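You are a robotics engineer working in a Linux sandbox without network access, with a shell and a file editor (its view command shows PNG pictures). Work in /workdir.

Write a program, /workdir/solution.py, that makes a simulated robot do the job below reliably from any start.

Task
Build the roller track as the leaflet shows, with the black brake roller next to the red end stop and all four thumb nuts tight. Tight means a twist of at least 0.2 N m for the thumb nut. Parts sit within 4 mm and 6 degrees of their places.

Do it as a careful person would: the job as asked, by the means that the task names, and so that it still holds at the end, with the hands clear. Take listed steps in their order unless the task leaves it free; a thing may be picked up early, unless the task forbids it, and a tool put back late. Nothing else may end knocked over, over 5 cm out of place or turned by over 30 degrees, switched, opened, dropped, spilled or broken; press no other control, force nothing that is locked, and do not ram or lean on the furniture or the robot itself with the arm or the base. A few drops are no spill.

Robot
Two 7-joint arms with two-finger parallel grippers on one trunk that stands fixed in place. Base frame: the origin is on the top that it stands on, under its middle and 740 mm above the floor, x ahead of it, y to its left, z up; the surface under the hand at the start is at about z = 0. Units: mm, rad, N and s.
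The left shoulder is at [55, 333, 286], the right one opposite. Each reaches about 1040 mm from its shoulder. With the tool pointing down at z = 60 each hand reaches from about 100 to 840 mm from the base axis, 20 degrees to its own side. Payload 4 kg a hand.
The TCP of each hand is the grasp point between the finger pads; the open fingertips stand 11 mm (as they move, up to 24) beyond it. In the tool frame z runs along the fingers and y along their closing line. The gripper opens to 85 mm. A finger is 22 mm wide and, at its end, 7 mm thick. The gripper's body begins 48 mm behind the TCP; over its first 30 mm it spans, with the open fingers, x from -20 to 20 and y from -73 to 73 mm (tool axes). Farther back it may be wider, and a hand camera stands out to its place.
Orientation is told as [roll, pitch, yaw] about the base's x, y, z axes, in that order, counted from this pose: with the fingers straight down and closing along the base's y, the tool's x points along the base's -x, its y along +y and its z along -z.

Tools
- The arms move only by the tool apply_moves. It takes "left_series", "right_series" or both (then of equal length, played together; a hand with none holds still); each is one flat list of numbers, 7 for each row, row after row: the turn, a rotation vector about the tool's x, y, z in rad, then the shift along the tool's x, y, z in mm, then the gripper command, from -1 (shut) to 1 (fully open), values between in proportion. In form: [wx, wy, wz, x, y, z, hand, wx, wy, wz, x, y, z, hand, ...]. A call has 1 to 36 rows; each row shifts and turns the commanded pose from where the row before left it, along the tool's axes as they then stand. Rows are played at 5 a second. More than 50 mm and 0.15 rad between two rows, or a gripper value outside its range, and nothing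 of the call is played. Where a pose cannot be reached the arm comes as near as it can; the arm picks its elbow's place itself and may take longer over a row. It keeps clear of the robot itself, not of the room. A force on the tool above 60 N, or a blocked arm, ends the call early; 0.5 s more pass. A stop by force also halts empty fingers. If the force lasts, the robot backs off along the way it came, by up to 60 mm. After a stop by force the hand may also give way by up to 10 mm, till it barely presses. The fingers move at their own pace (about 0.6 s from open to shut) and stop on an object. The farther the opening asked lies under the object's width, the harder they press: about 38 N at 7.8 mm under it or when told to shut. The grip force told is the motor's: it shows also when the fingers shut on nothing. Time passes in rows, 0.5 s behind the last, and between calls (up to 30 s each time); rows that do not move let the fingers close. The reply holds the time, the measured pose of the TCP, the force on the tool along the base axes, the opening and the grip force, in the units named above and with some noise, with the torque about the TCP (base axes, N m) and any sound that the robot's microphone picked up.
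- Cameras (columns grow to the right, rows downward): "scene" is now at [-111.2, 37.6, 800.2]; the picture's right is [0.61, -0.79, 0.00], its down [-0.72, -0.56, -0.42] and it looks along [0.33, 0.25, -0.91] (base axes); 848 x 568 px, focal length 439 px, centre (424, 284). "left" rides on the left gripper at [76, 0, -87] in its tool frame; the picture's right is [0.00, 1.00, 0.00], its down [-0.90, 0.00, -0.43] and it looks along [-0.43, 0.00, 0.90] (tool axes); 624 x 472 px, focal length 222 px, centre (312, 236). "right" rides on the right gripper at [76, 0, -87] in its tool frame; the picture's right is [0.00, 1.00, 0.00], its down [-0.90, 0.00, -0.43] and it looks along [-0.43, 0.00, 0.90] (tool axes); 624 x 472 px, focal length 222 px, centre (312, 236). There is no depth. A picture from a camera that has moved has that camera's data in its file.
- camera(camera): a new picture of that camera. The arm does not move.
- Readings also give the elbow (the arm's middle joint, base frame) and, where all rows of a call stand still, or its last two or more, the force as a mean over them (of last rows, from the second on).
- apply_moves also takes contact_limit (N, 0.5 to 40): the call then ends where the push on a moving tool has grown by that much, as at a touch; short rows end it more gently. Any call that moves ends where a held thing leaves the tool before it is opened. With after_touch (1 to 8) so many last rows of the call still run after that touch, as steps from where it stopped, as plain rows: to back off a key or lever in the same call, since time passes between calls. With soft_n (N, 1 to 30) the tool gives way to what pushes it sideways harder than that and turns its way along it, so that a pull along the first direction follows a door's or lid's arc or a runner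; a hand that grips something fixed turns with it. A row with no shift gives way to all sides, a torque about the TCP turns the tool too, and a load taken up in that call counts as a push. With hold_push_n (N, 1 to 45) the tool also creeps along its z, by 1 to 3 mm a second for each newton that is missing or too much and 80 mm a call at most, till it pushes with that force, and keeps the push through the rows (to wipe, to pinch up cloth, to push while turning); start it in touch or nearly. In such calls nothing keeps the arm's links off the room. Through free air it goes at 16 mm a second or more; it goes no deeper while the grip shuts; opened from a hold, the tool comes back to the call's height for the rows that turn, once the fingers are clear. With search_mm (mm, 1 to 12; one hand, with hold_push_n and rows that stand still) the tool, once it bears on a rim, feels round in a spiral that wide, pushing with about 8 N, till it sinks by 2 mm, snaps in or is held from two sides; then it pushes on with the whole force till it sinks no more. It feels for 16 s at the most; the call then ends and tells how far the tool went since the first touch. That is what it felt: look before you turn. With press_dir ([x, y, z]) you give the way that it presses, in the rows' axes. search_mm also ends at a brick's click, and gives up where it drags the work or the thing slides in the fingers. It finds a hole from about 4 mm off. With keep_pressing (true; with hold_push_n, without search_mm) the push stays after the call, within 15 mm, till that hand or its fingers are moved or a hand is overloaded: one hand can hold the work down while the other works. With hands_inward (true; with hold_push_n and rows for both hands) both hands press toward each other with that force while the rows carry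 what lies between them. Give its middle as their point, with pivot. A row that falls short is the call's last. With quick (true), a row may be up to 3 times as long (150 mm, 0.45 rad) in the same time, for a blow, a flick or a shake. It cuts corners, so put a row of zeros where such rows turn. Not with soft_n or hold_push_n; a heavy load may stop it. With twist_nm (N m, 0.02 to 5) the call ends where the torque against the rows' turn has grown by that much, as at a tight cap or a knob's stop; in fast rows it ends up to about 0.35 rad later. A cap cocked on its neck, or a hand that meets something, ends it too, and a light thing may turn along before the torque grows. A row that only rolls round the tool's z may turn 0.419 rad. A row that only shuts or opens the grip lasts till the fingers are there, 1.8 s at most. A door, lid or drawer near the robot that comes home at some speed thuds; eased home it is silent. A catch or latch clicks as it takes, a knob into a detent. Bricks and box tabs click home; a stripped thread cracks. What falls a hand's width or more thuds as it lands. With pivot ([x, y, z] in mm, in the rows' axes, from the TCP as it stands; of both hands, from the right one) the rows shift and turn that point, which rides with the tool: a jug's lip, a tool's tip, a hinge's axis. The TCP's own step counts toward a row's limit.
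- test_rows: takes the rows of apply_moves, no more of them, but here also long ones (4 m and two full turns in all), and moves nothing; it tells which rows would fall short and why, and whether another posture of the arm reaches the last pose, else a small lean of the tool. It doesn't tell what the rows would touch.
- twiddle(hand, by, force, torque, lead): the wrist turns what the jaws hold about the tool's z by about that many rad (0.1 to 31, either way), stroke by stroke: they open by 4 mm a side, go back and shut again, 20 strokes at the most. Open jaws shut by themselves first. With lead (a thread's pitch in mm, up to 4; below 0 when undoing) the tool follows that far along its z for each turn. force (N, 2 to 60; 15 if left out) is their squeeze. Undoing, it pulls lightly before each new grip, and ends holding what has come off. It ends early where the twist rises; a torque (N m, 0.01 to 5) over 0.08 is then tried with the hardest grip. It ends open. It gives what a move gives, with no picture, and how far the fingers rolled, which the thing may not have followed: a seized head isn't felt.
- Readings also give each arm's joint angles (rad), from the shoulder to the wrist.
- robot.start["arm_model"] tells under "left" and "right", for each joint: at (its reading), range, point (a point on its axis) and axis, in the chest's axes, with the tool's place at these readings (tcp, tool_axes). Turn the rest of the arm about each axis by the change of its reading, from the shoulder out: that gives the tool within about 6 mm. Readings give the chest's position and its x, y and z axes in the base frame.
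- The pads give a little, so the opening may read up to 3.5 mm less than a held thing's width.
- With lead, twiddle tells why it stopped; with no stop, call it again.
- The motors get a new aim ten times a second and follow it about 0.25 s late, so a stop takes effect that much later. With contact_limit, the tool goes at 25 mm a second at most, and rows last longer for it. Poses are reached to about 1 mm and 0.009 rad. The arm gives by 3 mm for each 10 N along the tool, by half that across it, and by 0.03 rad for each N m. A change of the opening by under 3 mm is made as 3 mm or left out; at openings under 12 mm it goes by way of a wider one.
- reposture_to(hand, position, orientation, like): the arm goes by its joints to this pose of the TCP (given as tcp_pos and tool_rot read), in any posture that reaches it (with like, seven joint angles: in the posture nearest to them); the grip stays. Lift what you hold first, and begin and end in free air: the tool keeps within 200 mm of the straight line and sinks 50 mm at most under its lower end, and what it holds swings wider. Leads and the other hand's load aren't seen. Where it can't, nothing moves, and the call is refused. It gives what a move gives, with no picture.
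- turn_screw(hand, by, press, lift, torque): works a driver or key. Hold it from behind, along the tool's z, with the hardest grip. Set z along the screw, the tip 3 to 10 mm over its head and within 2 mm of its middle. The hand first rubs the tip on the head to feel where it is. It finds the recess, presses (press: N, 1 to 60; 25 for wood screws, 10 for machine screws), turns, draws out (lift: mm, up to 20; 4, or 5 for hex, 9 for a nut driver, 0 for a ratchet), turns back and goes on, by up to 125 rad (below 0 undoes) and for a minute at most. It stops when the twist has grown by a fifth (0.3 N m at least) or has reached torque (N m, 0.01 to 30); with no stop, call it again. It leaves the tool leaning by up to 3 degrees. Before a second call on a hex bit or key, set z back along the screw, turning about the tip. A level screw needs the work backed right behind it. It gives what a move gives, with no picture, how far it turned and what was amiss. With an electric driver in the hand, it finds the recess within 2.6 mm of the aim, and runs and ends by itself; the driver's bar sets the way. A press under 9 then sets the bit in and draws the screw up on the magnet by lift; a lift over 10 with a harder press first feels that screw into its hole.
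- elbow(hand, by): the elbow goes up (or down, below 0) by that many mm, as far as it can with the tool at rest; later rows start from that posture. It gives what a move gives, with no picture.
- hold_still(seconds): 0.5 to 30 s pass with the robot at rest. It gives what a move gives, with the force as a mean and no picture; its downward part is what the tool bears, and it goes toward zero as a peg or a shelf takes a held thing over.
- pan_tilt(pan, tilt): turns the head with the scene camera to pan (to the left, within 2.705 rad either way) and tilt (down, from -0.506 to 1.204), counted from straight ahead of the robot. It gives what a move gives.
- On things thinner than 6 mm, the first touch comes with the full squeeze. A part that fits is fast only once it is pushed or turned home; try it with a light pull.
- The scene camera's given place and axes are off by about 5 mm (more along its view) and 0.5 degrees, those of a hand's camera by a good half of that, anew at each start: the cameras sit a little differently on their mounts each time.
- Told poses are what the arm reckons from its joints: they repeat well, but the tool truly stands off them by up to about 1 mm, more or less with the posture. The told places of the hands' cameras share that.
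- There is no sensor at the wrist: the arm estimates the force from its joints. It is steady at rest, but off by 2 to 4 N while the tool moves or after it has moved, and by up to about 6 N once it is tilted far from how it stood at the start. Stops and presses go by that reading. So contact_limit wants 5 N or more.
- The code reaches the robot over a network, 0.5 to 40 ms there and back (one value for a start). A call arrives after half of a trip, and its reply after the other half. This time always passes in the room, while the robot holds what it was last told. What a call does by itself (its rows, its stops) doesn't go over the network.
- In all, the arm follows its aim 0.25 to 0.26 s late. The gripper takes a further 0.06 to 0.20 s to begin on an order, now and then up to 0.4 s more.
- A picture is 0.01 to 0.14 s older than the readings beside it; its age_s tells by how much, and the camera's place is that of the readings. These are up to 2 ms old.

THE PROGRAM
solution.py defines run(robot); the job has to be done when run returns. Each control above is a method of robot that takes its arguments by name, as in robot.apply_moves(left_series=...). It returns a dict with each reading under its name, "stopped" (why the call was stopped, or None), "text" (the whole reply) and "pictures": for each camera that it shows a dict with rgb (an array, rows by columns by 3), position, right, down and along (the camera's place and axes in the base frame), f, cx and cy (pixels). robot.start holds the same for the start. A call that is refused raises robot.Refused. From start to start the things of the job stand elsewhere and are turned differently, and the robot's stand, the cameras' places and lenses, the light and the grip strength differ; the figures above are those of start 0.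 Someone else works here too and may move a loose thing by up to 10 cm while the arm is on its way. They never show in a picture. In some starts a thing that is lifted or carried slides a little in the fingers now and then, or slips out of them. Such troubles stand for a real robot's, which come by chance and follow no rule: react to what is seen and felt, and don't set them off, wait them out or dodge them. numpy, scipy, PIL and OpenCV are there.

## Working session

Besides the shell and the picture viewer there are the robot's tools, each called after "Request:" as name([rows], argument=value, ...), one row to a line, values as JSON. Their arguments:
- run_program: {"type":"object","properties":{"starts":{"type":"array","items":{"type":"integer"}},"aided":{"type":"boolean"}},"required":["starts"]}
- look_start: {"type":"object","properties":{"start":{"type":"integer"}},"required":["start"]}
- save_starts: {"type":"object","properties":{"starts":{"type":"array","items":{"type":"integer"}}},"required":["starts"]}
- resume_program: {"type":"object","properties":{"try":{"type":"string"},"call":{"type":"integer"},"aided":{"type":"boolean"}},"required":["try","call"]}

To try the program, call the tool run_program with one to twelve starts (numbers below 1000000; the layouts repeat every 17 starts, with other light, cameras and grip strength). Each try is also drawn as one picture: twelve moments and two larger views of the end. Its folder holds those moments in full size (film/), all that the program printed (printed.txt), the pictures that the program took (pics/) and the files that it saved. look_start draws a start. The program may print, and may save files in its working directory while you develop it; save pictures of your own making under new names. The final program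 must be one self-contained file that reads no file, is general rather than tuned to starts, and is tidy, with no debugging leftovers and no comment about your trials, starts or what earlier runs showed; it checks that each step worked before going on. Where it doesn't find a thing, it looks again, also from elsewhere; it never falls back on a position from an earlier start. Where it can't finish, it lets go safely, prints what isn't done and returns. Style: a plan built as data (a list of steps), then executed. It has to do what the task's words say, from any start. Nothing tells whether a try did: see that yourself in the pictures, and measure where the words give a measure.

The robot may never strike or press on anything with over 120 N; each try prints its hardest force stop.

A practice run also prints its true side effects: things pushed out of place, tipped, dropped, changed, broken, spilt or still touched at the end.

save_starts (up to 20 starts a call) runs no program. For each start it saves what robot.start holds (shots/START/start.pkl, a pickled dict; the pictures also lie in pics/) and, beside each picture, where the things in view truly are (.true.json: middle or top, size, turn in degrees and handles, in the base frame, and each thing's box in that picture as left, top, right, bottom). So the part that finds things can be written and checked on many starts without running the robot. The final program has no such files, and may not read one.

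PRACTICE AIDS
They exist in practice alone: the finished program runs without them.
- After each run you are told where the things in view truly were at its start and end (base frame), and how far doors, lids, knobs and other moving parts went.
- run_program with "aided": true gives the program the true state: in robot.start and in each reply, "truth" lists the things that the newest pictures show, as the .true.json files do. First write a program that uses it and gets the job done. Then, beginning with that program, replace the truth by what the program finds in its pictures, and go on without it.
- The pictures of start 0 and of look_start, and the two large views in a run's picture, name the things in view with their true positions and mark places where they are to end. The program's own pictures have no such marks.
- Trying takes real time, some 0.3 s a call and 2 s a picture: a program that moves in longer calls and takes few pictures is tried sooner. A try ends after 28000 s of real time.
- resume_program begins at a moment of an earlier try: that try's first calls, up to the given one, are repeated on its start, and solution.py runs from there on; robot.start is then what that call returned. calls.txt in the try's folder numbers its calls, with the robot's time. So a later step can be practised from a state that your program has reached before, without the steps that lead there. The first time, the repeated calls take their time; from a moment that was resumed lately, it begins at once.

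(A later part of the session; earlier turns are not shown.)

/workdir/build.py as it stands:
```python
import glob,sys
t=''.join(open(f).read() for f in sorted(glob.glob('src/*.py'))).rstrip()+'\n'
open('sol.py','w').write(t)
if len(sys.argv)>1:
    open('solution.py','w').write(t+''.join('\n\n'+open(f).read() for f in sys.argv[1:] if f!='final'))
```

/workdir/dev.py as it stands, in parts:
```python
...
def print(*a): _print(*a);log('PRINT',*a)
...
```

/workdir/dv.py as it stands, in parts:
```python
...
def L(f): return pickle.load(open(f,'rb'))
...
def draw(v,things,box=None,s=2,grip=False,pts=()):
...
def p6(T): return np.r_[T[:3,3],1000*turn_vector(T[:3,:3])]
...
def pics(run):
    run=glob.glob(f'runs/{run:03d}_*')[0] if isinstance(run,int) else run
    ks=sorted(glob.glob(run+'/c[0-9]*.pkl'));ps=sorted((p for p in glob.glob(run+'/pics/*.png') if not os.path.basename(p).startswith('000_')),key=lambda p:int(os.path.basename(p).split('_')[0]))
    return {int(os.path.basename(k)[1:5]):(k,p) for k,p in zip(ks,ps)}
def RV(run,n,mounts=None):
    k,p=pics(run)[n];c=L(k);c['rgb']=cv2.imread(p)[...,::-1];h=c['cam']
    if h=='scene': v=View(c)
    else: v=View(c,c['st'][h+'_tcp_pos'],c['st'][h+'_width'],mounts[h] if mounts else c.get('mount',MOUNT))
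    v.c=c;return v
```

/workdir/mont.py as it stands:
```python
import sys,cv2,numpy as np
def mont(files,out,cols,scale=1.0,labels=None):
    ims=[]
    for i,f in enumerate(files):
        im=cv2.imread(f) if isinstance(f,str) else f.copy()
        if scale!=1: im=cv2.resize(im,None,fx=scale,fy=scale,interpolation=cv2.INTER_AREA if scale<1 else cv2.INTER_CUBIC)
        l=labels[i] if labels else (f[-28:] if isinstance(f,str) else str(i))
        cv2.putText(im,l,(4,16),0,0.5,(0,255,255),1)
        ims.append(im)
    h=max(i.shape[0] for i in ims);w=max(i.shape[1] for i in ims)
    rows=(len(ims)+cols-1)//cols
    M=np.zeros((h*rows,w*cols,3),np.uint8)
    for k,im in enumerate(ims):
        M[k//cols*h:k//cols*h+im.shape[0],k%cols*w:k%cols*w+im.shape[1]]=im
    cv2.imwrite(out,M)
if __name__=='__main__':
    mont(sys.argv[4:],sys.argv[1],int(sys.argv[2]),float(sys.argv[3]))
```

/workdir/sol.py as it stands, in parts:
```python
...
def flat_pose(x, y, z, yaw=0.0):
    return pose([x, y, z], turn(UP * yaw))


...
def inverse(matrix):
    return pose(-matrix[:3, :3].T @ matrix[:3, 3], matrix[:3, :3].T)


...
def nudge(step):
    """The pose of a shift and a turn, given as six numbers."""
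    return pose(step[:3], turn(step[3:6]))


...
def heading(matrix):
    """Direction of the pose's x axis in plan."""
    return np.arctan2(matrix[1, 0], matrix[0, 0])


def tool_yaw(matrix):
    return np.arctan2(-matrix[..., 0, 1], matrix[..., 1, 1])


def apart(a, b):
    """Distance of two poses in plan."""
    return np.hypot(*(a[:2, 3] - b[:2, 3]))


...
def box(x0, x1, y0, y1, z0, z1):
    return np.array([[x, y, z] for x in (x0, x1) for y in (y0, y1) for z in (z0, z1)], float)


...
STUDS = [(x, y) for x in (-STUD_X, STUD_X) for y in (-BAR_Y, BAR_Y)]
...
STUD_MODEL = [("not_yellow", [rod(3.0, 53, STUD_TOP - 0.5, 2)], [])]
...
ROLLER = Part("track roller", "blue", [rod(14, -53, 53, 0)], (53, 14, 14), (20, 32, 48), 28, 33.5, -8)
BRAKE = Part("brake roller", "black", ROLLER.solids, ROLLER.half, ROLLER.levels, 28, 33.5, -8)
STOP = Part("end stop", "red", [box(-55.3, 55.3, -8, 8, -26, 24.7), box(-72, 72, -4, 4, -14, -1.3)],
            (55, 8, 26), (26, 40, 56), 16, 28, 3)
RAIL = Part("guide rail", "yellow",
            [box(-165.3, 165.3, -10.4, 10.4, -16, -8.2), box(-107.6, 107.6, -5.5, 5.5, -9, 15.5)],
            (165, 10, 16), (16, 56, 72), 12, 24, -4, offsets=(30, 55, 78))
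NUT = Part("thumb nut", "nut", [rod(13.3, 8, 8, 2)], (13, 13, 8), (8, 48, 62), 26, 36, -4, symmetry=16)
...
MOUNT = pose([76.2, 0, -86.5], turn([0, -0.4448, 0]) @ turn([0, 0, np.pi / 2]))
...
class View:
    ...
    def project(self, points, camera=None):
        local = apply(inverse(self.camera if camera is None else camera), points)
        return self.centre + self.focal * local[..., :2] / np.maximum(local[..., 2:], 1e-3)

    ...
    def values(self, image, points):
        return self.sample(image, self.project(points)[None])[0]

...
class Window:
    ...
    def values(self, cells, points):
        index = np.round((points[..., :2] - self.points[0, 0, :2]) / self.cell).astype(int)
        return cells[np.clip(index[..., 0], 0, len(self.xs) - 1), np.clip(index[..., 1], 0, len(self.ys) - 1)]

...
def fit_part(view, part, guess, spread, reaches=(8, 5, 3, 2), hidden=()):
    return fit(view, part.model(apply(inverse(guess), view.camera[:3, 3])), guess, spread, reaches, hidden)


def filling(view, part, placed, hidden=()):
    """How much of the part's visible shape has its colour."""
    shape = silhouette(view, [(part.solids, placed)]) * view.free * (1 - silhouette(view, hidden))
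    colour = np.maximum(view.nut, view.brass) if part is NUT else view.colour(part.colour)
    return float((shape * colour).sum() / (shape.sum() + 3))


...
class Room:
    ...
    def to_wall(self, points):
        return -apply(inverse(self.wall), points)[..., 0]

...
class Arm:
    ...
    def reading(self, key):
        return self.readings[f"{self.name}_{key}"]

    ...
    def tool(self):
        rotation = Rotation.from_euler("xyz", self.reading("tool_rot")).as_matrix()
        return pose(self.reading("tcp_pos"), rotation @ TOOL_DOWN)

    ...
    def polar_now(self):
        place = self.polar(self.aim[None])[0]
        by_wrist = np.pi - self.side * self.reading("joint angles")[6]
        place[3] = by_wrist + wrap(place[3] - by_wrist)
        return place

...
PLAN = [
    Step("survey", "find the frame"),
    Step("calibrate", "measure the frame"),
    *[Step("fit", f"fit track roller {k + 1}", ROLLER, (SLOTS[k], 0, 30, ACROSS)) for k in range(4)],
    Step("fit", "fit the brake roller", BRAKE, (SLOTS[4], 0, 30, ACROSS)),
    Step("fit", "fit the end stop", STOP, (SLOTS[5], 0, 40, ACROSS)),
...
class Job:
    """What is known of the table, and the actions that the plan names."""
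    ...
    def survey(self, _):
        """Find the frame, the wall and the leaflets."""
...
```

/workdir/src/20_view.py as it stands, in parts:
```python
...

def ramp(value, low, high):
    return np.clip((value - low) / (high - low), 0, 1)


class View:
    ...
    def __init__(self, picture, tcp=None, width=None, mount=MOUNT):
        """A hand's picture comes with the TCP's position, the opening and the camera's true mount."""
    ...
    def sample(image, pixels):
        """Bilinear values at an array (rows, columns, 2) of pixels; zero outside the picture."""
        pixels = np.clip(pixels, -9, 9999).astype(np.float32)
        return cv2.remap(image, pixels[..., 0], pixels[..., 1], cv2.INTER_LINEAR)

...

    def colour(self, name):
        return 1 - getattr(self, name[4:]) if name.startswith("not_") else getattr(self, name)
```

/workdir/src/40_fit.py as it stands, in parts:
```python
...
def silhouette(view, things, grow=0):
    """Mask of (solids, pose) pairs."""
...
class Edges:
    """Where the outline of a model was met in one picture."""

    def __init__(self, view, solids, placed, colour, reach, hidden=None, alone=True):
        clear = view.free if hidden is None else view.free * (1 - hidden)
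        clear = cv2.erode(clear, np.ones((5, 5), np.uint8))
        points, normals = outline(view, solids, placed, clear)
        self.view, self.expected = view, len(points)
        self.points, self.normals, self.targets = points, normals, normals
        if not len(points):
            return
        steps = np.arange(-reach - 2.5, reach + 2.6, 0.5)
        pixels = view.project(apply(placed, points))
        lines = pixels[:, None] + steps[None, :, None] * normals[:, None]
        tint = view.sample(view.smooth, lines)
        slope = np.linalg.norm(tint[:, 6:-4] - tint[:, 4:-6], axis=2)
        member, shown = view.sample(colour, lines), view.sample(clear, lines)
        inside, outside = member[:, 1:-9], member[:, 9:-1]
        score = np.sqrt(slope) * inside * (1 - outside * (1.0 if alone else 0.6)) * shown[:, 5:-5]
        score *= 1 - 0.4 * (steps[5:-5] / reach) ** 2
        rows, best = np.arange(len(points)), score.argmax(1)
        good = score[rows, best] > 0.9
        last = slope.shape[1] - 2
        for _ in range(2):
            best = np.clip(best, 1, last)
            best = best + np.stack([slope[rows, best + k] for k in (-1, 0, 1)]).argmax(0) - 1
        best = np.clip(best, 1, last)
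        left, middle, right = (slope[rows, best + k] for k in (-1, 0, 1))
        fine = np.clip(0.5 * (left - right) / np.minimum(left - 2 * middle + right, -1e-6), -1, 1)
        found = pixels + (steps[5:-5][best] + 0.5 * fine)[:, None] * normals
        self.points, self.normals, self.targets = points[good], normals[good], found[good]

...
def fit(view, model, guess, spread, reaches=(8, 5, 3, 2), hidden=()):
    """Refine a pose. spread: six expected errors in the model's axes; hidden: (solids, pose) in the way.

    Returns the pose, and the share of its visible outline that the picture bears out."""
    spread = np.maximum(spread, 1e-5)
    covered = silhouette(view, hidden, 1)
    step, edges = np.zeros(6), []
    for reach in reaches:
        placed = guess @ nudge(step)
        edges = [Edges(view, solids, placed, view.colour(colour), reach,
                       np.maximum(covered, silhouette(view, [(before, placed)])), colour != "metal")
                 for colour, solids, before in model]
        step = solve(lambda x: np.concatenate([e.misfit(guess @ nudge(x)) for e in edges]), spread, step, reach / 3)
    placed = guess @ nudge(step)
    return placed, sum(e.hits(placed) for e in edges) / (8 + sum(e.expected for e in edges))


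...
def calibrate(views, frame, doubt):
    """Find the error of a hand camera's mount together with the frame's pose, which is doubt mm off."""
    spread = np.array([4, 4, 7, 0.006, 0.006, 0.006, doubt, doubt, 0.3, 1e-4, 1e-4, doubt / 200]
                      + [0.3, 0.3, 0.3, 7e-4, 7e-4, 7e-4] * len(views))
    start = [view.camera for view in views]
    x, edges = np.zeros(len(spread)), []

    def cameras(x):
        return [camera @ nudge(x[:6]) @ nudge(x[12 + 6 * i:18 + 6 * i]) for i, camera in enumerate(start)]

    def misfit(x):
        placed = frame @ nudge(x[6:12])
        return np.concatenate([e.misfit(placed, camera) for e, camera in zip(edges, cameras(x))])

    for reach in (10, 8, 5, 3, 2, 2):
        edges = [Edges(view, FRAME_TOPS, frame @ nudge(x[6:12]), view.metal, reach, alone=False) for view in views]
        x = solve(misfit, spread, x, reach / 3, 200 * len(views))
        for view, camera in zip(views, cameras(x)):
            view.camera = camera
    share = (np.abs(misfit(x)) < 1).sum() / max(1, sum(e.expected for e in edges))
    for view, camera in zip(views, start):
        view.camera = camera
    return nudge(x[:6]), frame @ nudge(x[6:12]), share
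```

```bash
cd /workdir && cat >> dv.py <<'EOF'
def RUN(r,s): return f'runs/{r:03d}_start{s}'
PARTS={p.name:p for p in (ROLLER,BRAKE,STOP,RAIL,NUT)}
def TP(v,part):
    return [flat_pose(*x['centre'],np.radians(x['yaw'])+(np.pi/2 if part in(ROLLER,BRAKE,STOP) else 0)) for x in (v.c['truth'] or []) if x['name']==part.name]
def save(name,ims,cols=2):
    h=max(i.shape[0] for i in ims);w=max(i.shape[1] for i in ims);rows=-(-len(ims)//cols)
    o=np.zeros((rows*h,cols*w,3),np.uint8)
    for k,i in enumerate(ims):
        if i.ndim==2: i=np.repeat((np.clip(i,0,1)*255).astype(np.uint8)[...,None],3,2)
        o[k//cols*h:k//cols*h+i.shape[0],k%cols*w:k%cols*w+i.shape[1]]=i
    cv2.imwrite('v/'+name+'.png',o)
def crop(m,box,s): return cv2.resize(m[box[1]:box[3],box[0]:box[2]],None,fx=s,fy=s,interpolation=0)
def boxat(v,p,w=80,h=110):
    c=v.project(p).astype(int);x=int(np.clip(c[0]-w,0,v.shape[1]-2*w));y=int(np.clip(c[1]-h,0,v.shape[0]-2*h));return (x,y,x+2*w,y+2*h)
EOF
cat > t10.py <<'EOF'
from dv import *
ims=[]
for run,n in ((RUN(12,0),33),(RUN(12,13),41),(RUN(12,0),27)):
    v=RV(run,n);seat=v.c['frame']@flat_pose(*PLAN[2].seat)
    if n==27: seat=v.tool@v.c['load'][1]
    P,s=fit_part(v,ROLLER,seat,[3,3,4,.001,.04,.02]);print(p6(inverse(seat)@P),s,filling(v,ROLLER,P))
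    b=boxat(v,seat[:3,3],50,80);ims+=[draw(v,[(ROLLER.solids,P)],b,4),draw(v,[(ROLLER.solids,seat)],b,4),crop(v.blue,b,4)]
save('a',ims[:6]+ims[6:8],4)
EOF
python3 t10.py
```

```text
[  3.9   -0.24   4.08  -0.01 -38.18  12.33] 0.717741935483871 0.8706107139587402
[  2.35   1.11   5.42   0.   -45.98  12.58] 0.68 0.7981765866279602
[  0.3   -0.02  -0.84  -0.   -18.17  -0.84] 0.6890756302521008 0.8596188426017761
```

View /workdir/v/a.png

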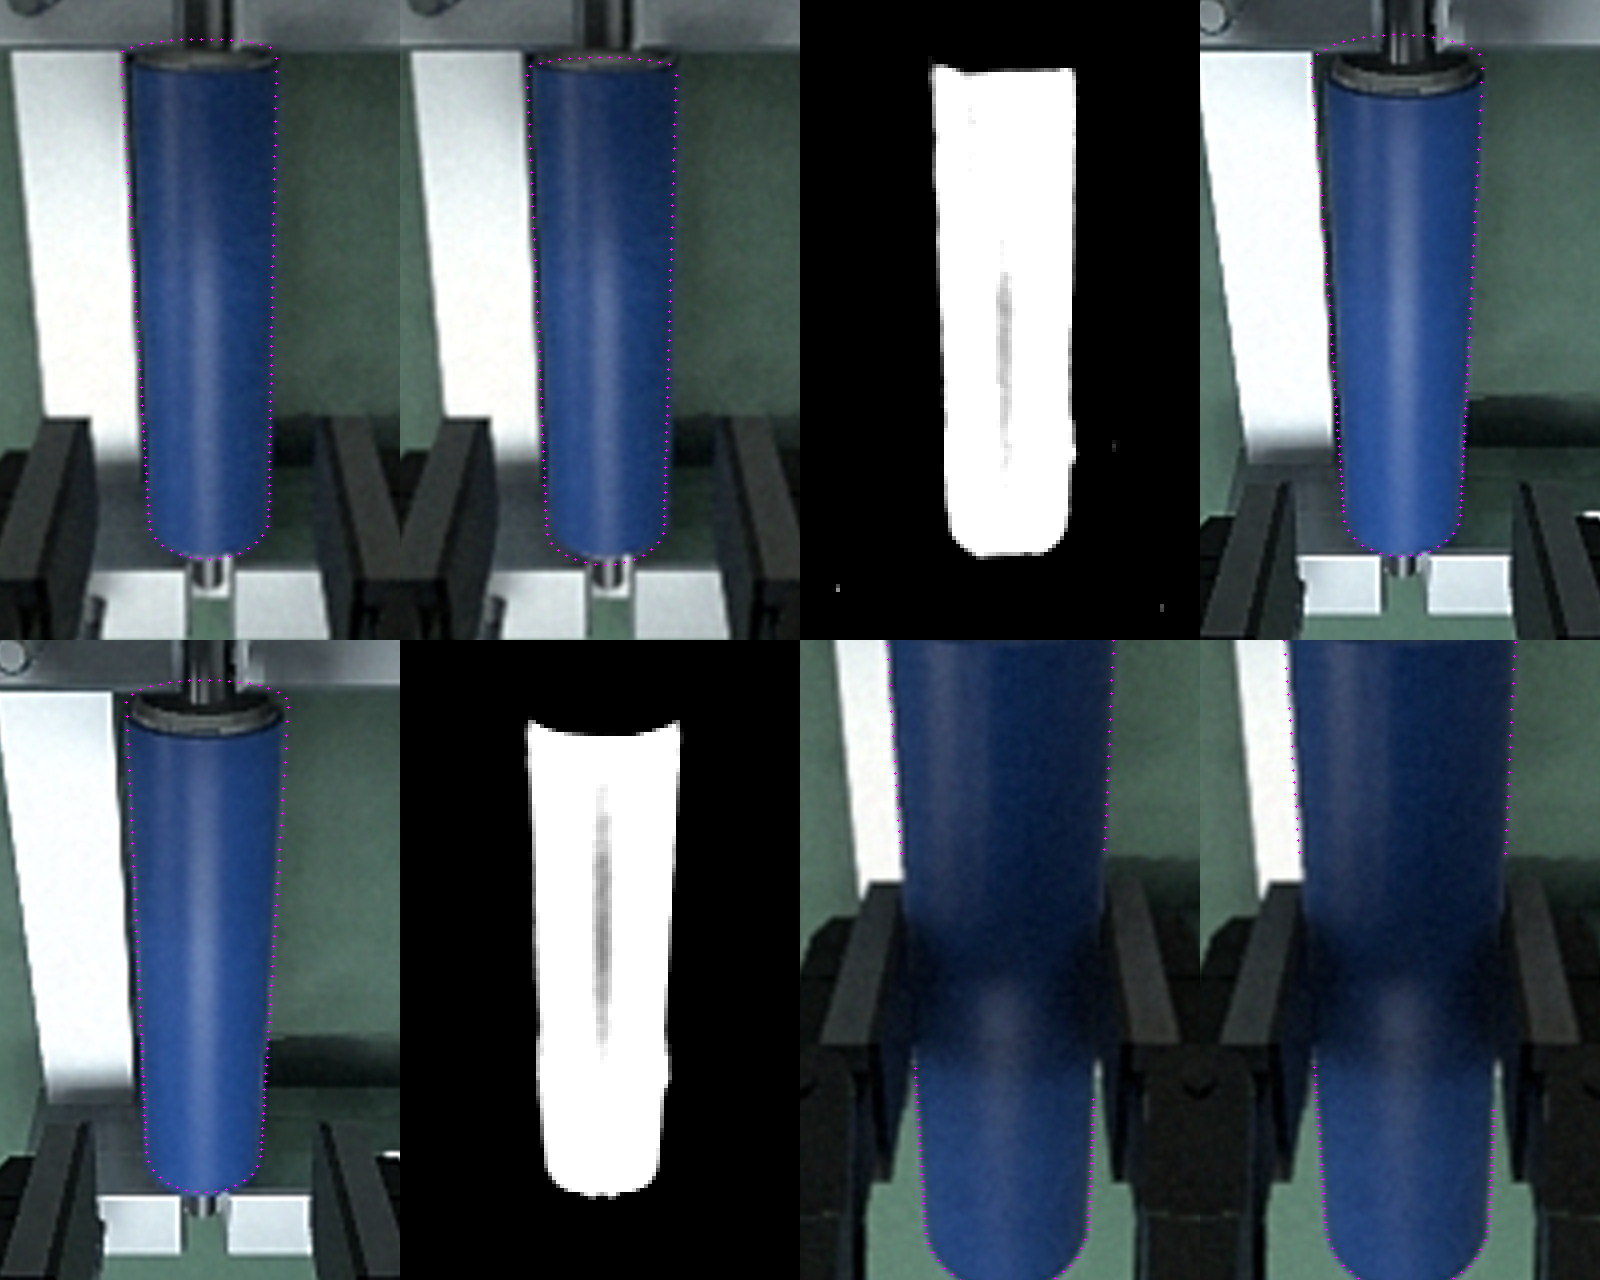

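```bash
cd /workdir && cat > ev.py <<'EOF'
from dv import *
import sys
def cases(runs):
    for run in runs:
        for n in pics(run):
            v=RV(run,n)
            if v.tool is None or v.c['frame'] is None or np.allclose(v.c['mount'],MOUNT) or not v.c['truth']: continue
            for part in PARTS.values():
                for T in TP(v,part):
                    if apart(T,v.tool)<(60 if part is RAIL else 25):
                        held=bool(v.c['load']) and v.c['load'][0]==part.name and T[2,3]>75
                        if v.c['load'] and not held: continue
                        if np.dot(T[:3,0],-v.tool[:3,0])<0: T=T@flat_pose(0,0,0,np.pi)
                        if part is NUT: T=flat_pose(*T[:3,3],tool_yaw(v.tool))
                        yield run,n,v,part,T,'held' if held else 'lying' if T[2,3]<27 else 'seated'
if __name__=='__main__':
    R={};rng=np.random.default_rng(0)
    for run,n,v,part,T,kind in cases(sum((sorted(glob.glob(f'runs/{int(a):03d}_*')) for a in sys.argv[1:]),[])):
        g=T@nudge(rng.normal(size=6)*[1,.5,1,0,0,.003])
        if kind=='held': P,s=fit_part(v,part,g,[6,.6,3,.006,.06,.004],(14,8,4,2,2))
        else: P,s=fit_part(v,part,g,[3,3,4,.001,.04 if part is not NUT and kind=='seated' else .001,.02])
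        R.setdefault((part.name,kind),[]).append(np.r_[p6(inverse(T)@P)[[0,1,2,4,5]],s,filling(v,part,P)])
    for k,a in sorted(R.items()):
        a=np.array(a);print(k,len(a),'mean',a.mean(0)[:5].round(1),'sd',a.std(0)[:5].round(1),'max',np.abs(a).max(0)[:5].round(1),'share',a[:,5].min().round(2),a[:,5].mean().round(2),'fill',a[:,6].min().round(2))
EOF
python3 ev.py 12
cat > t10.py <<'EOF'
from dv import *
ims=[];run=RUN(12,13);print(list(pics(run)))
for n in (151,176,194,201,204,238,294,385):
    if n not in pics(run): n=min(pics(run),key=lambda k:abs(k-n))
    v=RV(run,n);F=v.c['frame'];S=min((F@flat_pose(*s,0) for s in STUDS),key=lambda s:apart(s,v.camera if n<190 else v.tool))
    b=boxat(v,S[:3,3]+[0,0,55],45,45);ims+=[draw(v,[(STUD_MODEL[0][1],S)],b,4)]
save('a',ims,4)
EOF
python3 t10.py
```

```text
('brake roller', 'held') 1 mean [ -1.7  -0.9   0.2 -15.4   0.6] sd [0. 0. 0. 0. 0.] max [ 1.7  0.9  0.2 15.4  0.6] share 0.61 0.61 fill 0.78
('brake roller', 'lying') 1 mean [-0.4 -0.1  0.2  0.  12.1] sd [0. 0. 0. 0. 0.] max [ 0.4  0.1  0.2  0.  12.1] share 0.8 0.8 fill 0.85
('brake roller', 'seated') 2 mean [-0.2  0.1  0.5 -4.2  3. ] sd [0.4 0.1 0.5 1.5 0.3] max [0.6 0.2 1.  5.8 3.3] share 0.72 0.73 fill 0.87
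('end stop', 'held') 1 mean [  0.3   0.4  -0.4 -14.8  -1.1] sd [0. 0. 0. 0. 0.] max [ 0.3  0.4  0.4 14.8  1.1] share 0.91 0.91 fill 0.92
('end stop', 'lying') 1 mean [ 0.8  0.1 -0.4 -0.  -2.8] sd [0. 0. 0. 0. 0.] max [0.8 0.1 0.4 0.  2.8] share 0.91 0.91 fill 0.91
('end stop', 'seated') 1 mean [ 2.3  0.2 -1.1  3.4  3.6] sd [0. 0. 0. 0. 0.] max [2.3 0.2 1.1 3.4 3.6] share 0.84 0.84 fill 0.93
('guide rail', 'held') 2 mean [ 1.1  0.1  0.7 -7.6  5.9] sd [0.2 0.1 0.  4.2 2. ] max [ 1.3  0.2  0.7 11.8  7.8] share 0.93 0.93 fill 0.95
('guide rail', 'lying') 3 mean [ 0.3 -0.8 -0.   0.   3.9] sd [0.2 0.1 0.1 0.  3.2] max [0.6 0.8 0.2 0.  8.5] share 0.92 0.95 fill 0.91
('guide rail', 'seated') 2 mean [ 1.5 -0.1  3.1 -9.8  2.8] sd [0.4 0.2 0.2 0.2 0.4] max [ 1.9  0.4  3.4 10.   3.2] share 0.92 0.94 fill 0.92
('thumb nut', 'held') 4 mean [-0.3  0.1  0.4  2.   2. ] sd [0.6 0.3 0.4 2.8 1.5] max [1.  0.4 1.  4.3 4.1] share 0.63 0.7 fill 0.87
('thumb nut', 'lying') 5 mean [-1.  -0.2  1.5 -0.  -0.5] sd [0.8 0.8 0.3 0.  1.2] max [2.  1.1 2.  0.  2.3] share 0.76 0.79 fill 0.83
('thumb nut', 'seated') 11 mean [-0.8 -0.2  1.7  0.  -0.4] sd [0.3 0.6 0.3 0.  3.7] max [1.2 1.1 2.1 0.  8.3] share 0.56 0.72 fill 0.84
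('track roller', 'held') 16 mean [ -1.9  -0.3   1.5 -34.    3.7] sd [ 1.7  0.5  2.9 33.3  4. ] max [  4.3   1.    6.6 105.8  10.6] share 0.29 0.54 fill 0.77
('track roller', 'lying') 11 mean [-0.6 -0.6  0.4  0.   9.4] sd [0.3 0.3 0.3 0.  6.9] max [ 1.3  1.   0.7  0.1 13.3] share 0.74 0.79 fill 0.84
('track roller', 'seated') 41 mean [-2.  -0.9  4.3 40.1 13.7] sd [ 0.9  0.5  2.3 22.4  4.3] max [ 3.2  1.5  8.2 64.  22.6] share 0.56 0.67 fill 0.8
[3, 5, 7, 9, 12, 14, 16, 18, 21, 24, 27, 30, 36, 41, 44, 47, 51, 57, 62, 65, 72, 75, 81, 87, 90, 96, 102, 105, 111, 117, 118, 122, 129, 134, 145, 151, 160, 163, 166, 169, 176, 185, 188, 194, 201, 204, 238, 242, 249, 255, 282, 285, 291, 299, 301, 328, 331, 338, 341, 347, 352, 354, 383, 385, 387, 389]
```

View /workdir/v/a.png

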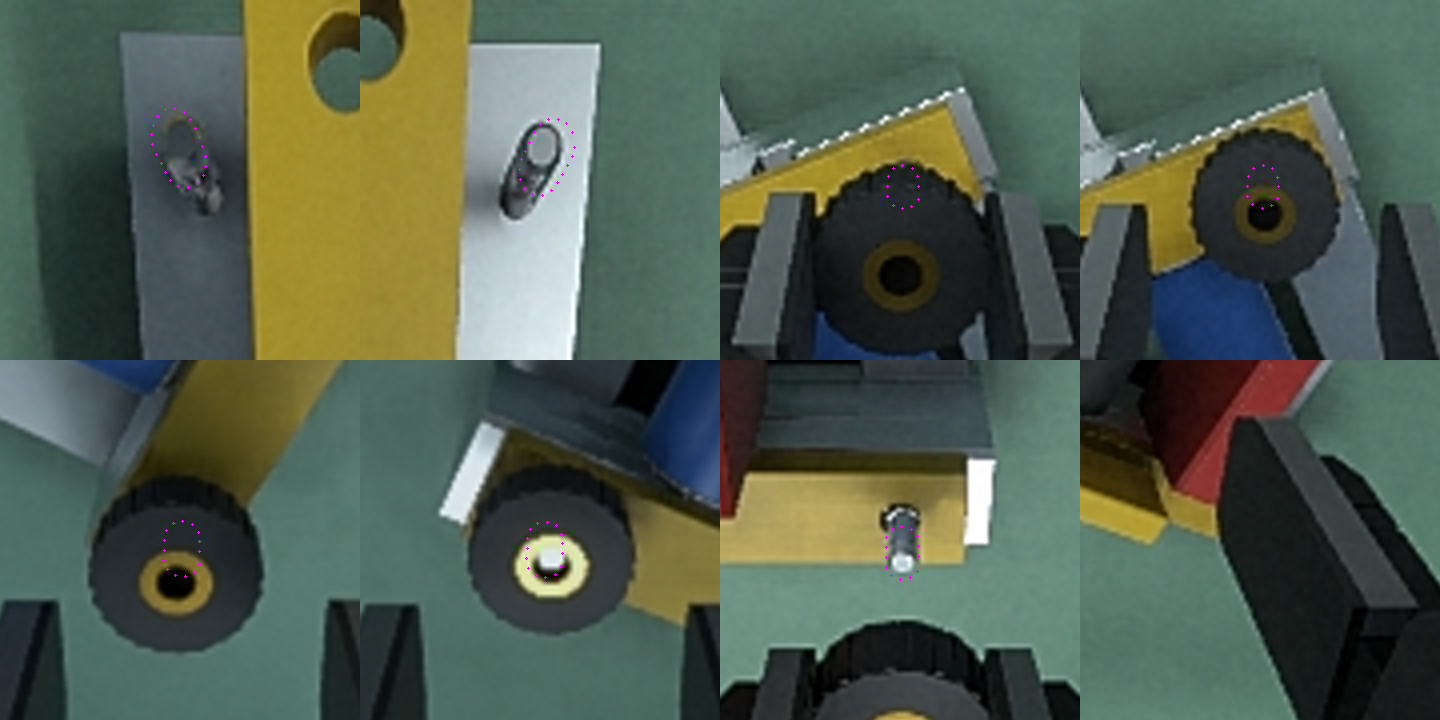

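```bash
cd /workdir && python3 - <<'EOF'
import re
def sub(f,a,b,c=1):
    t=open(f).read();assert t.count(a)>=1,(f,a);open(f,'w').write(t.replace(a,b) if c==0 else t.replace(a,b,c))
sub('src/20_view.py','''    def colour(self, name):
        return 1 - getattr(self, name[4:]) if name.startswith("not_") else getattr(self, name)
''','''    def colour(self, name):
        return 1 - getattr(self, name[4:]) if name.startswith("not_") else getattr(self, name)

    @staticmethod
    def contrast(name, inside, outside):
        """Strength of an edge of that colour. Strong colours go by hue alone, which shadows don't mislead."""
        if name not in HUES:
            return np.linalg.norm(inside - outside, axis=-1)
        return np.maximum((inside - outside) @ HUES[name], 0)
''')
sub('src/20_view.py','def ramp(','''HUES = {"blue": (-1, 0, 1), "not_blue": (1, 0, -1), "yellow": (1, 0, -1), "red": (1, -1, 0)}


def ramp(''')
sub('src/40_fit.py','def __init__(self, view, solids, placed, colour, reach, hidden=None, alone=True):','def __init__(self, view, solids, placed, colour, reach, hidden=None):')
sub('src/40_fit.py','slope = np.linalg.norm(tint[:, 6:-4] - tint[:, 4:-6], axis=2)','slope = view.contrast(colour, tint[:, 4:-6], tint[:, 6:-4])')
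sub('src/40_fit.py','member, shown = view.sample(colour, lines)','member, shown = view.sample(view.colour(colour), lines)')
sub('src/40_fit.py','(1.0 if alone else 0.6)','(0.6 if colour == "metal" else 1.0)')
sub('src/40_fit.py','''Edges(view, solids, placed, view.colour(colour), reach,
                       np.maximum(covered, silhouette(view, [(before, placed)])), colour != "metal")''','''Edges(view, solids, placed, colour, reach, np.maximum(covered, silhouette(view, [(before, placed)])))''')
sub('src/40_fit.py','view.metal, reach, alone=False)','"metal", reach)')
EOF
cat > ed.py <<'EOF'
def sub(f,a,b,c=1):
    f=f if '/' in f or f.endswith('.py') else __import__('glob').glob(f'src/{f}*')[0]
    t=open(f).read();assert t.count(a)>=1,(f,a);assert c==0 or t.count(a)==1,('multi',f,a);open(f,'w').write(t.replace(a,b))
EOF
python3 build.py; python3 ev.py 12
```

```text
('brake roller', 'held') 1 mean [ -1.7  -0.9   0.2 -15.4   0.6] sd [0. 0. 0. 0. 0.] max [ 1.7  0.9  0.2 15.4  0.6] share 0.61 0.61 fill 0.78
('brake roller', 'lying') 1 mean [-0.4 -0.1  0.2  0.  12.1] sd [0. 0. 0. 0. 0.] max [ 0.4  0.1  0.2  0.  12.1] share 0.8 0.8 fill 0.85
('brake roller', 'seated') 2 mean [-0.2  0.1  0.5 -4.2  3. ] sd [0.4 0.1 0.5 1.5 0.3] max [0.6 0.2 1.  5.8 3.3] share 0.72 0.73 fill 0.87
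('end stop', 'held') 1 mean [  0.3   0.3  -0.4 -16.9  -1.4] sd [0. 0. 0. 0. 0.] max [ 0.3  0.3  0.4 16.9  1.4] share 0.9 0.9 fill 0.92
('end stop', 'lying') 1 mean [ 0.8  0.  -0.3 -0.  -3.8] sd [0. 0. 0. 0. 0.] max [0.8 0.  0.3 0.  3.8] share 0.91 0.91 fill 0.91
('end stop', 'seated') 1 mean [ 2.2  0.2 -1.   4.8  4.1] sd [0. 0. 0. 0. 0.] max [2.2 0.2 1.  4.8 4.1] share 0.89 0.89 fill 0.93
('guide rail', 'held') 2 mean [ 1.1  0.   1.1 -6.1  5.7] sd [0.1 0.2 0.6 4.9 2.6] max [ 1.2  0.2  1.7 10.9  8.3] share 0.93 0.93 fill 0.95
('guide rail', 'lying') 3 mean [-0.3 -0.8  0.8  0.1  3.8] sd [0.6 0.1 0.7 0.  3.2] max [1.2 0.8 1.7 0.1 8.4] share 0.93 0.95 fill 0.91
('guide rail', 'seated') 2 mean [ 1.2 -0.3  2.3 -8.6  2.5] sd [0.1 0.2 0.4 8.2 0.8] max [ 1.3  0.4  2.7 16.8  3.3] share 0.94 0.95 fill 0.93
('thumb nut', 'held') 4 mean [-0.3  0.1  0.4  2.   2. ] sd [0.6 0.3 0.4 2.8 1.5] max [1.  0.4 1.  4.3 4.1] share 0.63 0.7 fill 0.87
('thumb nut', 'lying') 5 mean [-1.  -0.2  1.5 -0.  -0.5] sd [0.8 0.8 0.3 0.  1.2] max [2.  1.1 2.  0.  2.3] share 0.76 0.79 fill 0.83
('thumb nut', 'seated') 11 mean [-0.8 -0.2  1.7  0.  -0.4] sd [0.3 0.6 0.3 0.  3.7] max [1.2 1.1 2.1 0.  8.3] share 0.56 0.72 fill 0.84
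('track roller', 'held') 16 mean [ -0.4  -0.4  -0.4 -55.7   3.8] sd [ 1.3  0.5  2.4 45.8  4.9] max [  3.2   1.1   4.6 133.2  13.7] share 0.19 0.58 fill 0.79
('track roller', 'lying') 11 mean [ 0.3 -0.5 -1.  -0.   7.9] sd [0.3 0.3 0.1 0.  7.1] max [ 0.7  0.8  1.3  0.1 12. ] share 0.79 0.8 fill 0.85
('track roller', 'seated') 41 mean [ 0.1 -0.4 -1.4 -5.5  0.5] sd [0.6 0.4 0.5 5.3 3.1] max [ 1.9  1.   2.3 17.3  6.4] share 0.8 0.82 fill 0.87
```

```bash
cd /workdir && cat > t10.py <<'EOF'
from dv import *
s=L('shots/13/start.pkl');print(np.array(s['arm_model']['right']['range']).T)
for run in (RUN(12,13),):
  for n,(k,p) in pics(run).items():
    c=L(k);h=c['cam']
    if h!='scene' and (h=='right' or n%3==0): print(n,h,np.array(c['st'][h+'_joint angles']),np.array(c['st'][h+'_elbow']).round(),np.array(c['st'][h+'_tcp_pos']).round())
EOF
python3 t10.py
```

```text
[[-3.05 -2.2  -3.05  0.03 -3.05 -2.04 -3.05]
 [ 3.05  2.2   3.05  2.53  3.05  2.04  3.05]]
3 right [ 1.04  0.44 -0.42  1.98  0.72  0.86  1.12] [ 156. -179.  667.] [247.  30. 150.]
5 right [ 0.71  0.34 -0.34  2.1  -0.03  0.5   0.55] [ 168. -244.  683.] [248.  29. 150.]
7 right [ 0.96  0.56  0.11  1.7  -0.35  1.15 -0.63] [ 193. -148.  641.] [248.  29. 150.]
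9 right [ 1.4   0.43  0.43  1.9  -0.24  0.85 -1.7 ] [  97. -155.  667.] [248.  29. 150.]
12 left [ 0.49  0.47 -1.05  2.21  1.03  0.92  1.02] [229. 249. 662.] [247.  30. 151.]
18 left [ 0.97  0.33 -0.05  2.04  0.02  0.78 -1.98] [140. 223. 685.] [247.  29. 151.]
21 left [-0.4   0.36 -0.05  2.21  0.08  0.77  0.12] [195. 393. 679.] [295. 429. 111.]
24 left [-0.27  0.36 -0.09  2.22  0.05  0.77 -0.02] [202. 374. 679.] [307. 381. 111.]
27 left [-0.04  0.38 -0.14  2.19  0.    0.77 -0.26] [215. 342. 677.] [321. 296. 110.]
30 left [ 0.07  0.4  -0.17  2.15 -0.02  0.78 -0.38] [224. 325. 673.] [328. 253. 110.]
36 left [ 0.39  0.36 -0.28  2.2  -0.04  0.75 -0.63] [198. 279. 680.] [258. 146. 118.]
51 left [-0.04  0.38 -0.12  2.2  -0.    0.77 -0.24] [213. 342. 678.] [320. 302. 111.]
57 left [ 0.52  0.41 -0.27  2.1  -0.05  0.79 -0.74] [208. 251. 672.] [258.  96. 119.]
72 left [-0.23  0.36 -0.04  2.23  0.03  0.75 -0.01] [203. 369. 680.] [307. 381. 109.]
75 left [-0.23  0.36 -0.04  2.23  0.03  0.76 -0.01] [203. 369. 680.] [307. 381. 110.]
81 left [ 0.65  0.48 -0.24  1.99 -0.06  0.82 -0.83] [216. 218. 660.] [259.  45. 116.]
87 left [ 0.67  0.48 -0.23  2.01 -0.06  0.78 -0.84] [216. 215. 659.] [257.  47. 109.]
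90 left [-0.34  0.36  0.01  2.22  0.04  0.75  0.14] [198. 384. 679.] [298. 424. 109.]
96 left [ 0.75  0.54 -0.21  1.87 -0.07  0.86 -0.9 ] [220. 188. 648.] [259.  -4. 117.]
102 left [ 0.77  0.54 -0.2   1.89 -0.07  0.82 -0.91] [218. 183. 647.] [258.  -4. 108.]
105 left [-0.09  0.36 -0.04  2.23 -0.02  0.75 -0.1 ] [207. 349. 680.] [313. 338. 109.]
111 left [ 0.85  0.61 -0.19  1.72 -0.07  0.93 -0.96] [223. 154. 632.] [259. -54. 115.]
117 left [ 0.87  0.61 -0.18  1.75 -0.07  0.89 -0.98] [219. 151. 632.] [256. -54. 108.]
122 right [ 2.26 -0.87  1.75  2.15  1.02  1.09 -1.09] [ 272. -568.  560.] [ 403. -322.  109.]
129 right [ 2.96 -0.77  1.78  2.1   0.66  1.05 -1.53] [ 345. -370.  593.] [258. -94. 140.]
134 right [ 2.99 -0.84  1.82  2.15  0.78  1.   -1.62] [ 367. -363.  573.] [258. -96. 109.]
201 left [-0.18  0.78 -1.45  2.35  0.76  0.99  1.73] [344. 393. 590.] [189. 171. 115.]
204 right [ 1.5   0.7   0.28  1.54 -0.23  0.94 -2.21] [ 86. -59. 606.] [184. 172. 110.]
238 right [ 1.24  0.7  -0.13  1.53  0.09  0.93 -0.96] [152. -76. 609.] [186. 171. 110.]
249 left [-0.32  0.68 -1.25  2.21  0.88  0.9   1.25] [305. 422. 616.] [322. 173. 115.]
255 left [-0.32  0.68 -1.25  2.21  0.87  0.9   1.27] [303. 422. 617.] [323. 173. 116.]
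282 left [ 0.18  0.36 -0.45  2.23  0.27  0.6   0.76] [206. 309. 680.] [320. 172. 112.]
285 left [ 1.34  0.88  0.02  1.16 -0.25  1.08 -1.61] [140.  16. 554.] [ 147. -281.  109.]
291 left [ 1.11  0.66 -0.11  1.6  -0.14  0.96 -1.11] [180. 102. 618.] [ 189. -131.  116.]
354 left [ 0.78  0.77 -0.47  1.47  0.38  0.99 -0.95] [271. 130. 590.] [ 324. -131.  111.]
387 left [ 0.98  0.13  0.16  2.15 -0.03  0.86  1.45] [ 95. 288. 703.] [256. 110. 188.]
```

View /workdir/v/lay1.png

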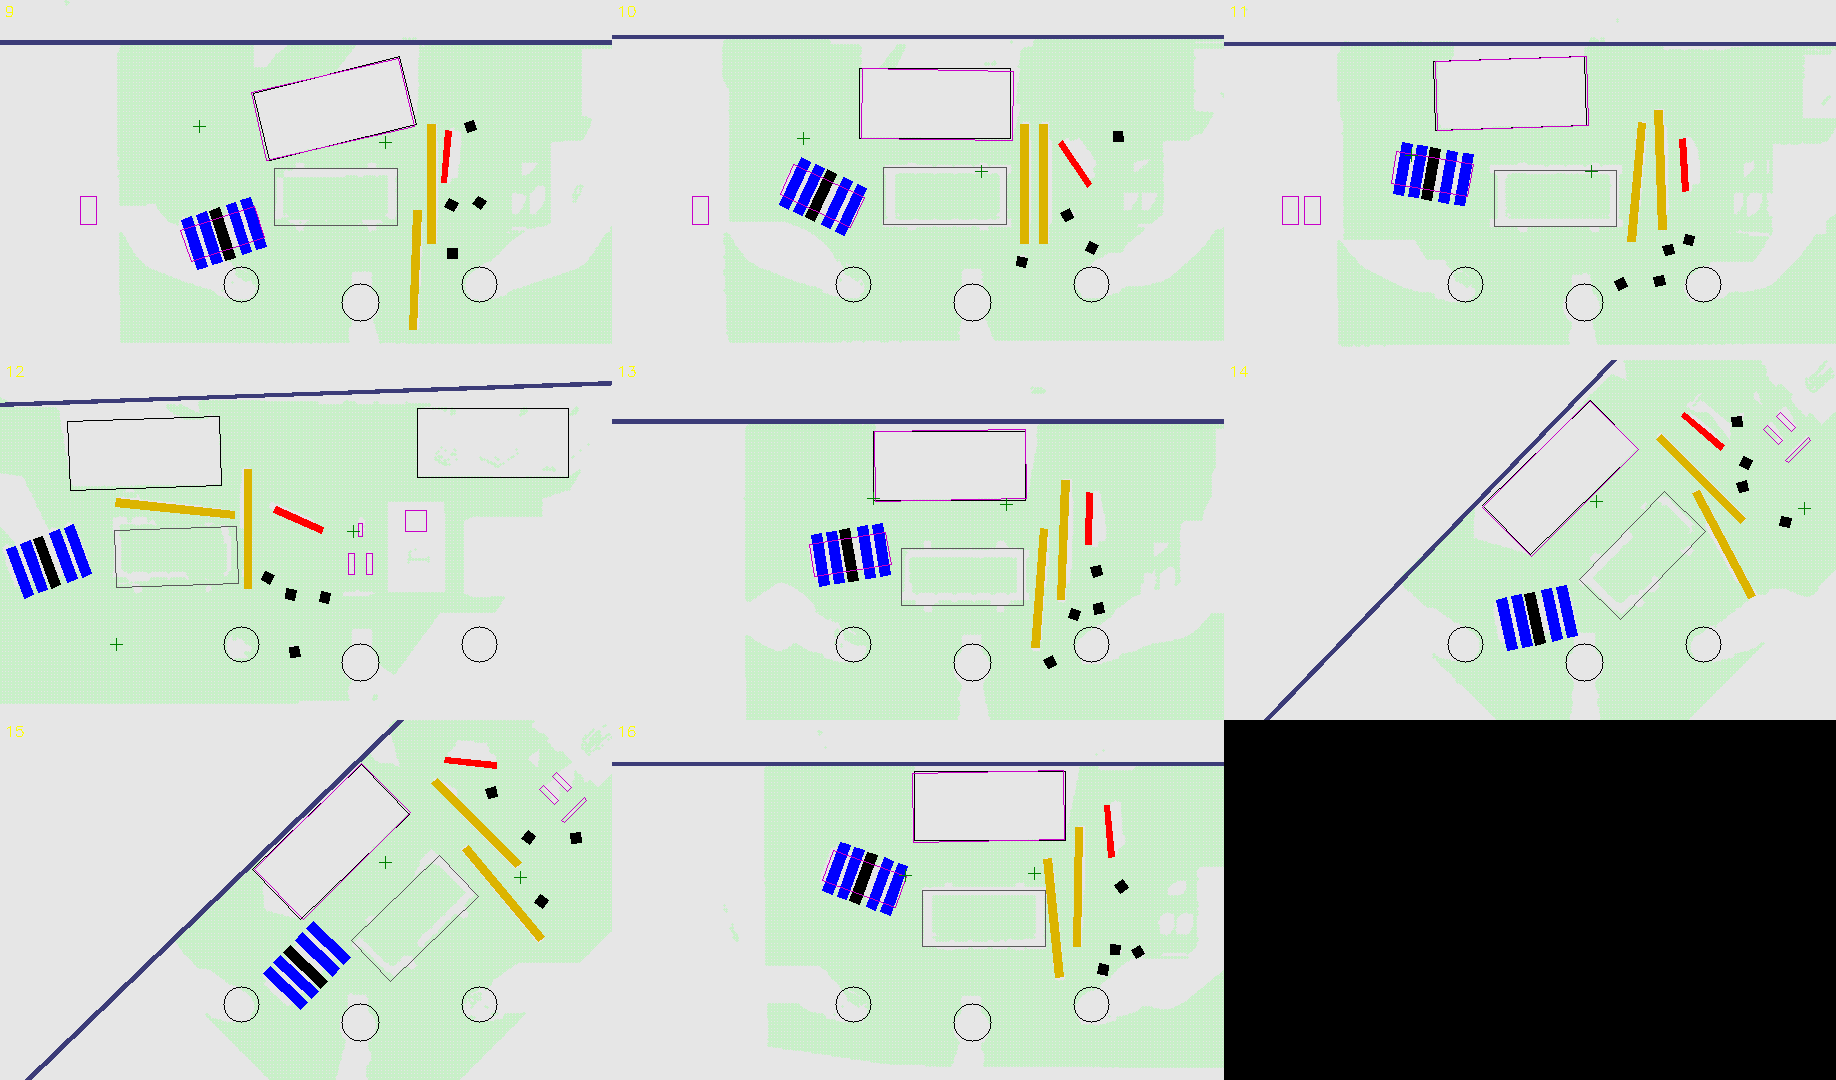

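```bash
cd /workdir && cat > t10.py <<'EOF'
from dv import *
class R0:
    class Refused(Exception): pass
for n in range(17):
    r=R0();r.start=L(f'shots/{n}/start.pkl');J=Job(r);J.survey(None)
    print(n,'frame',J.frame[:2,3].round(),'wall',round(heading(J.room.wall),2),*[f"| {a.name[0]} wall {J.room.to_wall(a.shoulder):.0f} r,b,z {a.polar_now()[0]:.0f} {a.polar_now()[1]:.2f} {a.polar_now()[2]:.0f} q2 {a.reading('joint angles')[1]:.2f}" for a in J.arms])
EOF
python3 t10.py
```

```text
0 frame [300. 368.] wall 0.0 | l wall 664 r,b,z 474 1.26 297 q2 0.41 | r wall 664 r,b,z 461 0.81 360 q2 0.35
1 frame [ 304. -128.] wall 0.0 | l wall 668 r,b,z 505 -0.66 370 q2 0.48 | r wall 668 r,b,z 375 -0.23 364 q2 0.20
2 frame [304. 264.] wall 0.0 | l wall 672 r,b,z 380 0.66 371 q2 0.16 | r wall 672 r,b,z 470 0.83 320 q2 0.39
3 frame [300.  72.] wall 0.0 | l wall 664 r,b,z 361 0.04 363 q2 0.62 | r wall 664 r,b,z 404 0.70 353 q2 0.23
4 frame [308. 420.] wall 0.0 | l wall 676 r,b,z 350 1.26 312 q2 0.11 | r wall 676 r,b,z 498 0.90 341 q2 0.45
5 frame [256. 412.] wall 0.0 | l wall 616 r,b,z 346 1.57 311 q2 0.10 | r wall 616 r,b,z 473 0.84 333 q2 0.39
6 frame [304. 464.] wall 0.0 | l wall 664 r,b,z 471 1.56 282 q2 0.41 | r wall 664 r,b,z 472 0.84 310 q2 0.40
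7 frame [308. 172.] wall 0.0 | l wall 672 r,b,z 341 0.42 340 q2 0.07 | r wall 672 r,b,z 472 0.84 297 q2 0.40
8 frame [304. 276.] wall 0.0 | l wall 668 r,b,z 343 0.61 370 q2 0.07 | r wall 668 r,b,z 493 0.88 346 q2 0.44
9 frame [304.  68.] wall 0.0 | l wall 668 r,b,z 456 0.26 273 q2 0.50 | r wall 668 r,b,z 472 0.58 261 q2 0.47
10 frame [308.  76.] wall 0.0 | l wall 684 r,b,z 431 0.33 310 q2 0.42 | r wall 684 r,b,z 440 0.77 293 q2 0.33
11 frame [300.  80.] wall 0.0 | l wall 664 r,b,z 391 0.39 318 q2 0.32 | r wall 664 r,b,z 444 0.78 352 q2 0.31
12 frame [304. 512.] wall 0.03 | l wall 685 r,b,z 347 1.57 351 q2 0.08 | r wall 708 r,b,z 472 0.84 296 q2 0.40
13 frame [248.  28.] wall 0.0 | l wall 616 r,b,z 411 -0.13 320 q2 0.44 | r wall 616 r,b,z 456 0.54 285 q2 0.42
14 frame [ 308. -160.] wall 0.8 | l wall 248 r,b,z 539 -0.74 370 q2 0.57 | r wall 722 r,b,z 472 -0.64 288 q2 0.42
15 frame [ 300. -152.] wall 0.77 | l wall 257 r,b,z 562 -0.79 370 q2 0.64 | r wall 716 r,b,z 372 -0.32 325 q2 0.24
16 frame [300. -32.] wall 0.0 | l wall 664 r,b,z 388 -0.38 357 q2 0.21 | r wall 664 r,b,z 398 0.40 323 q2 0.31
```

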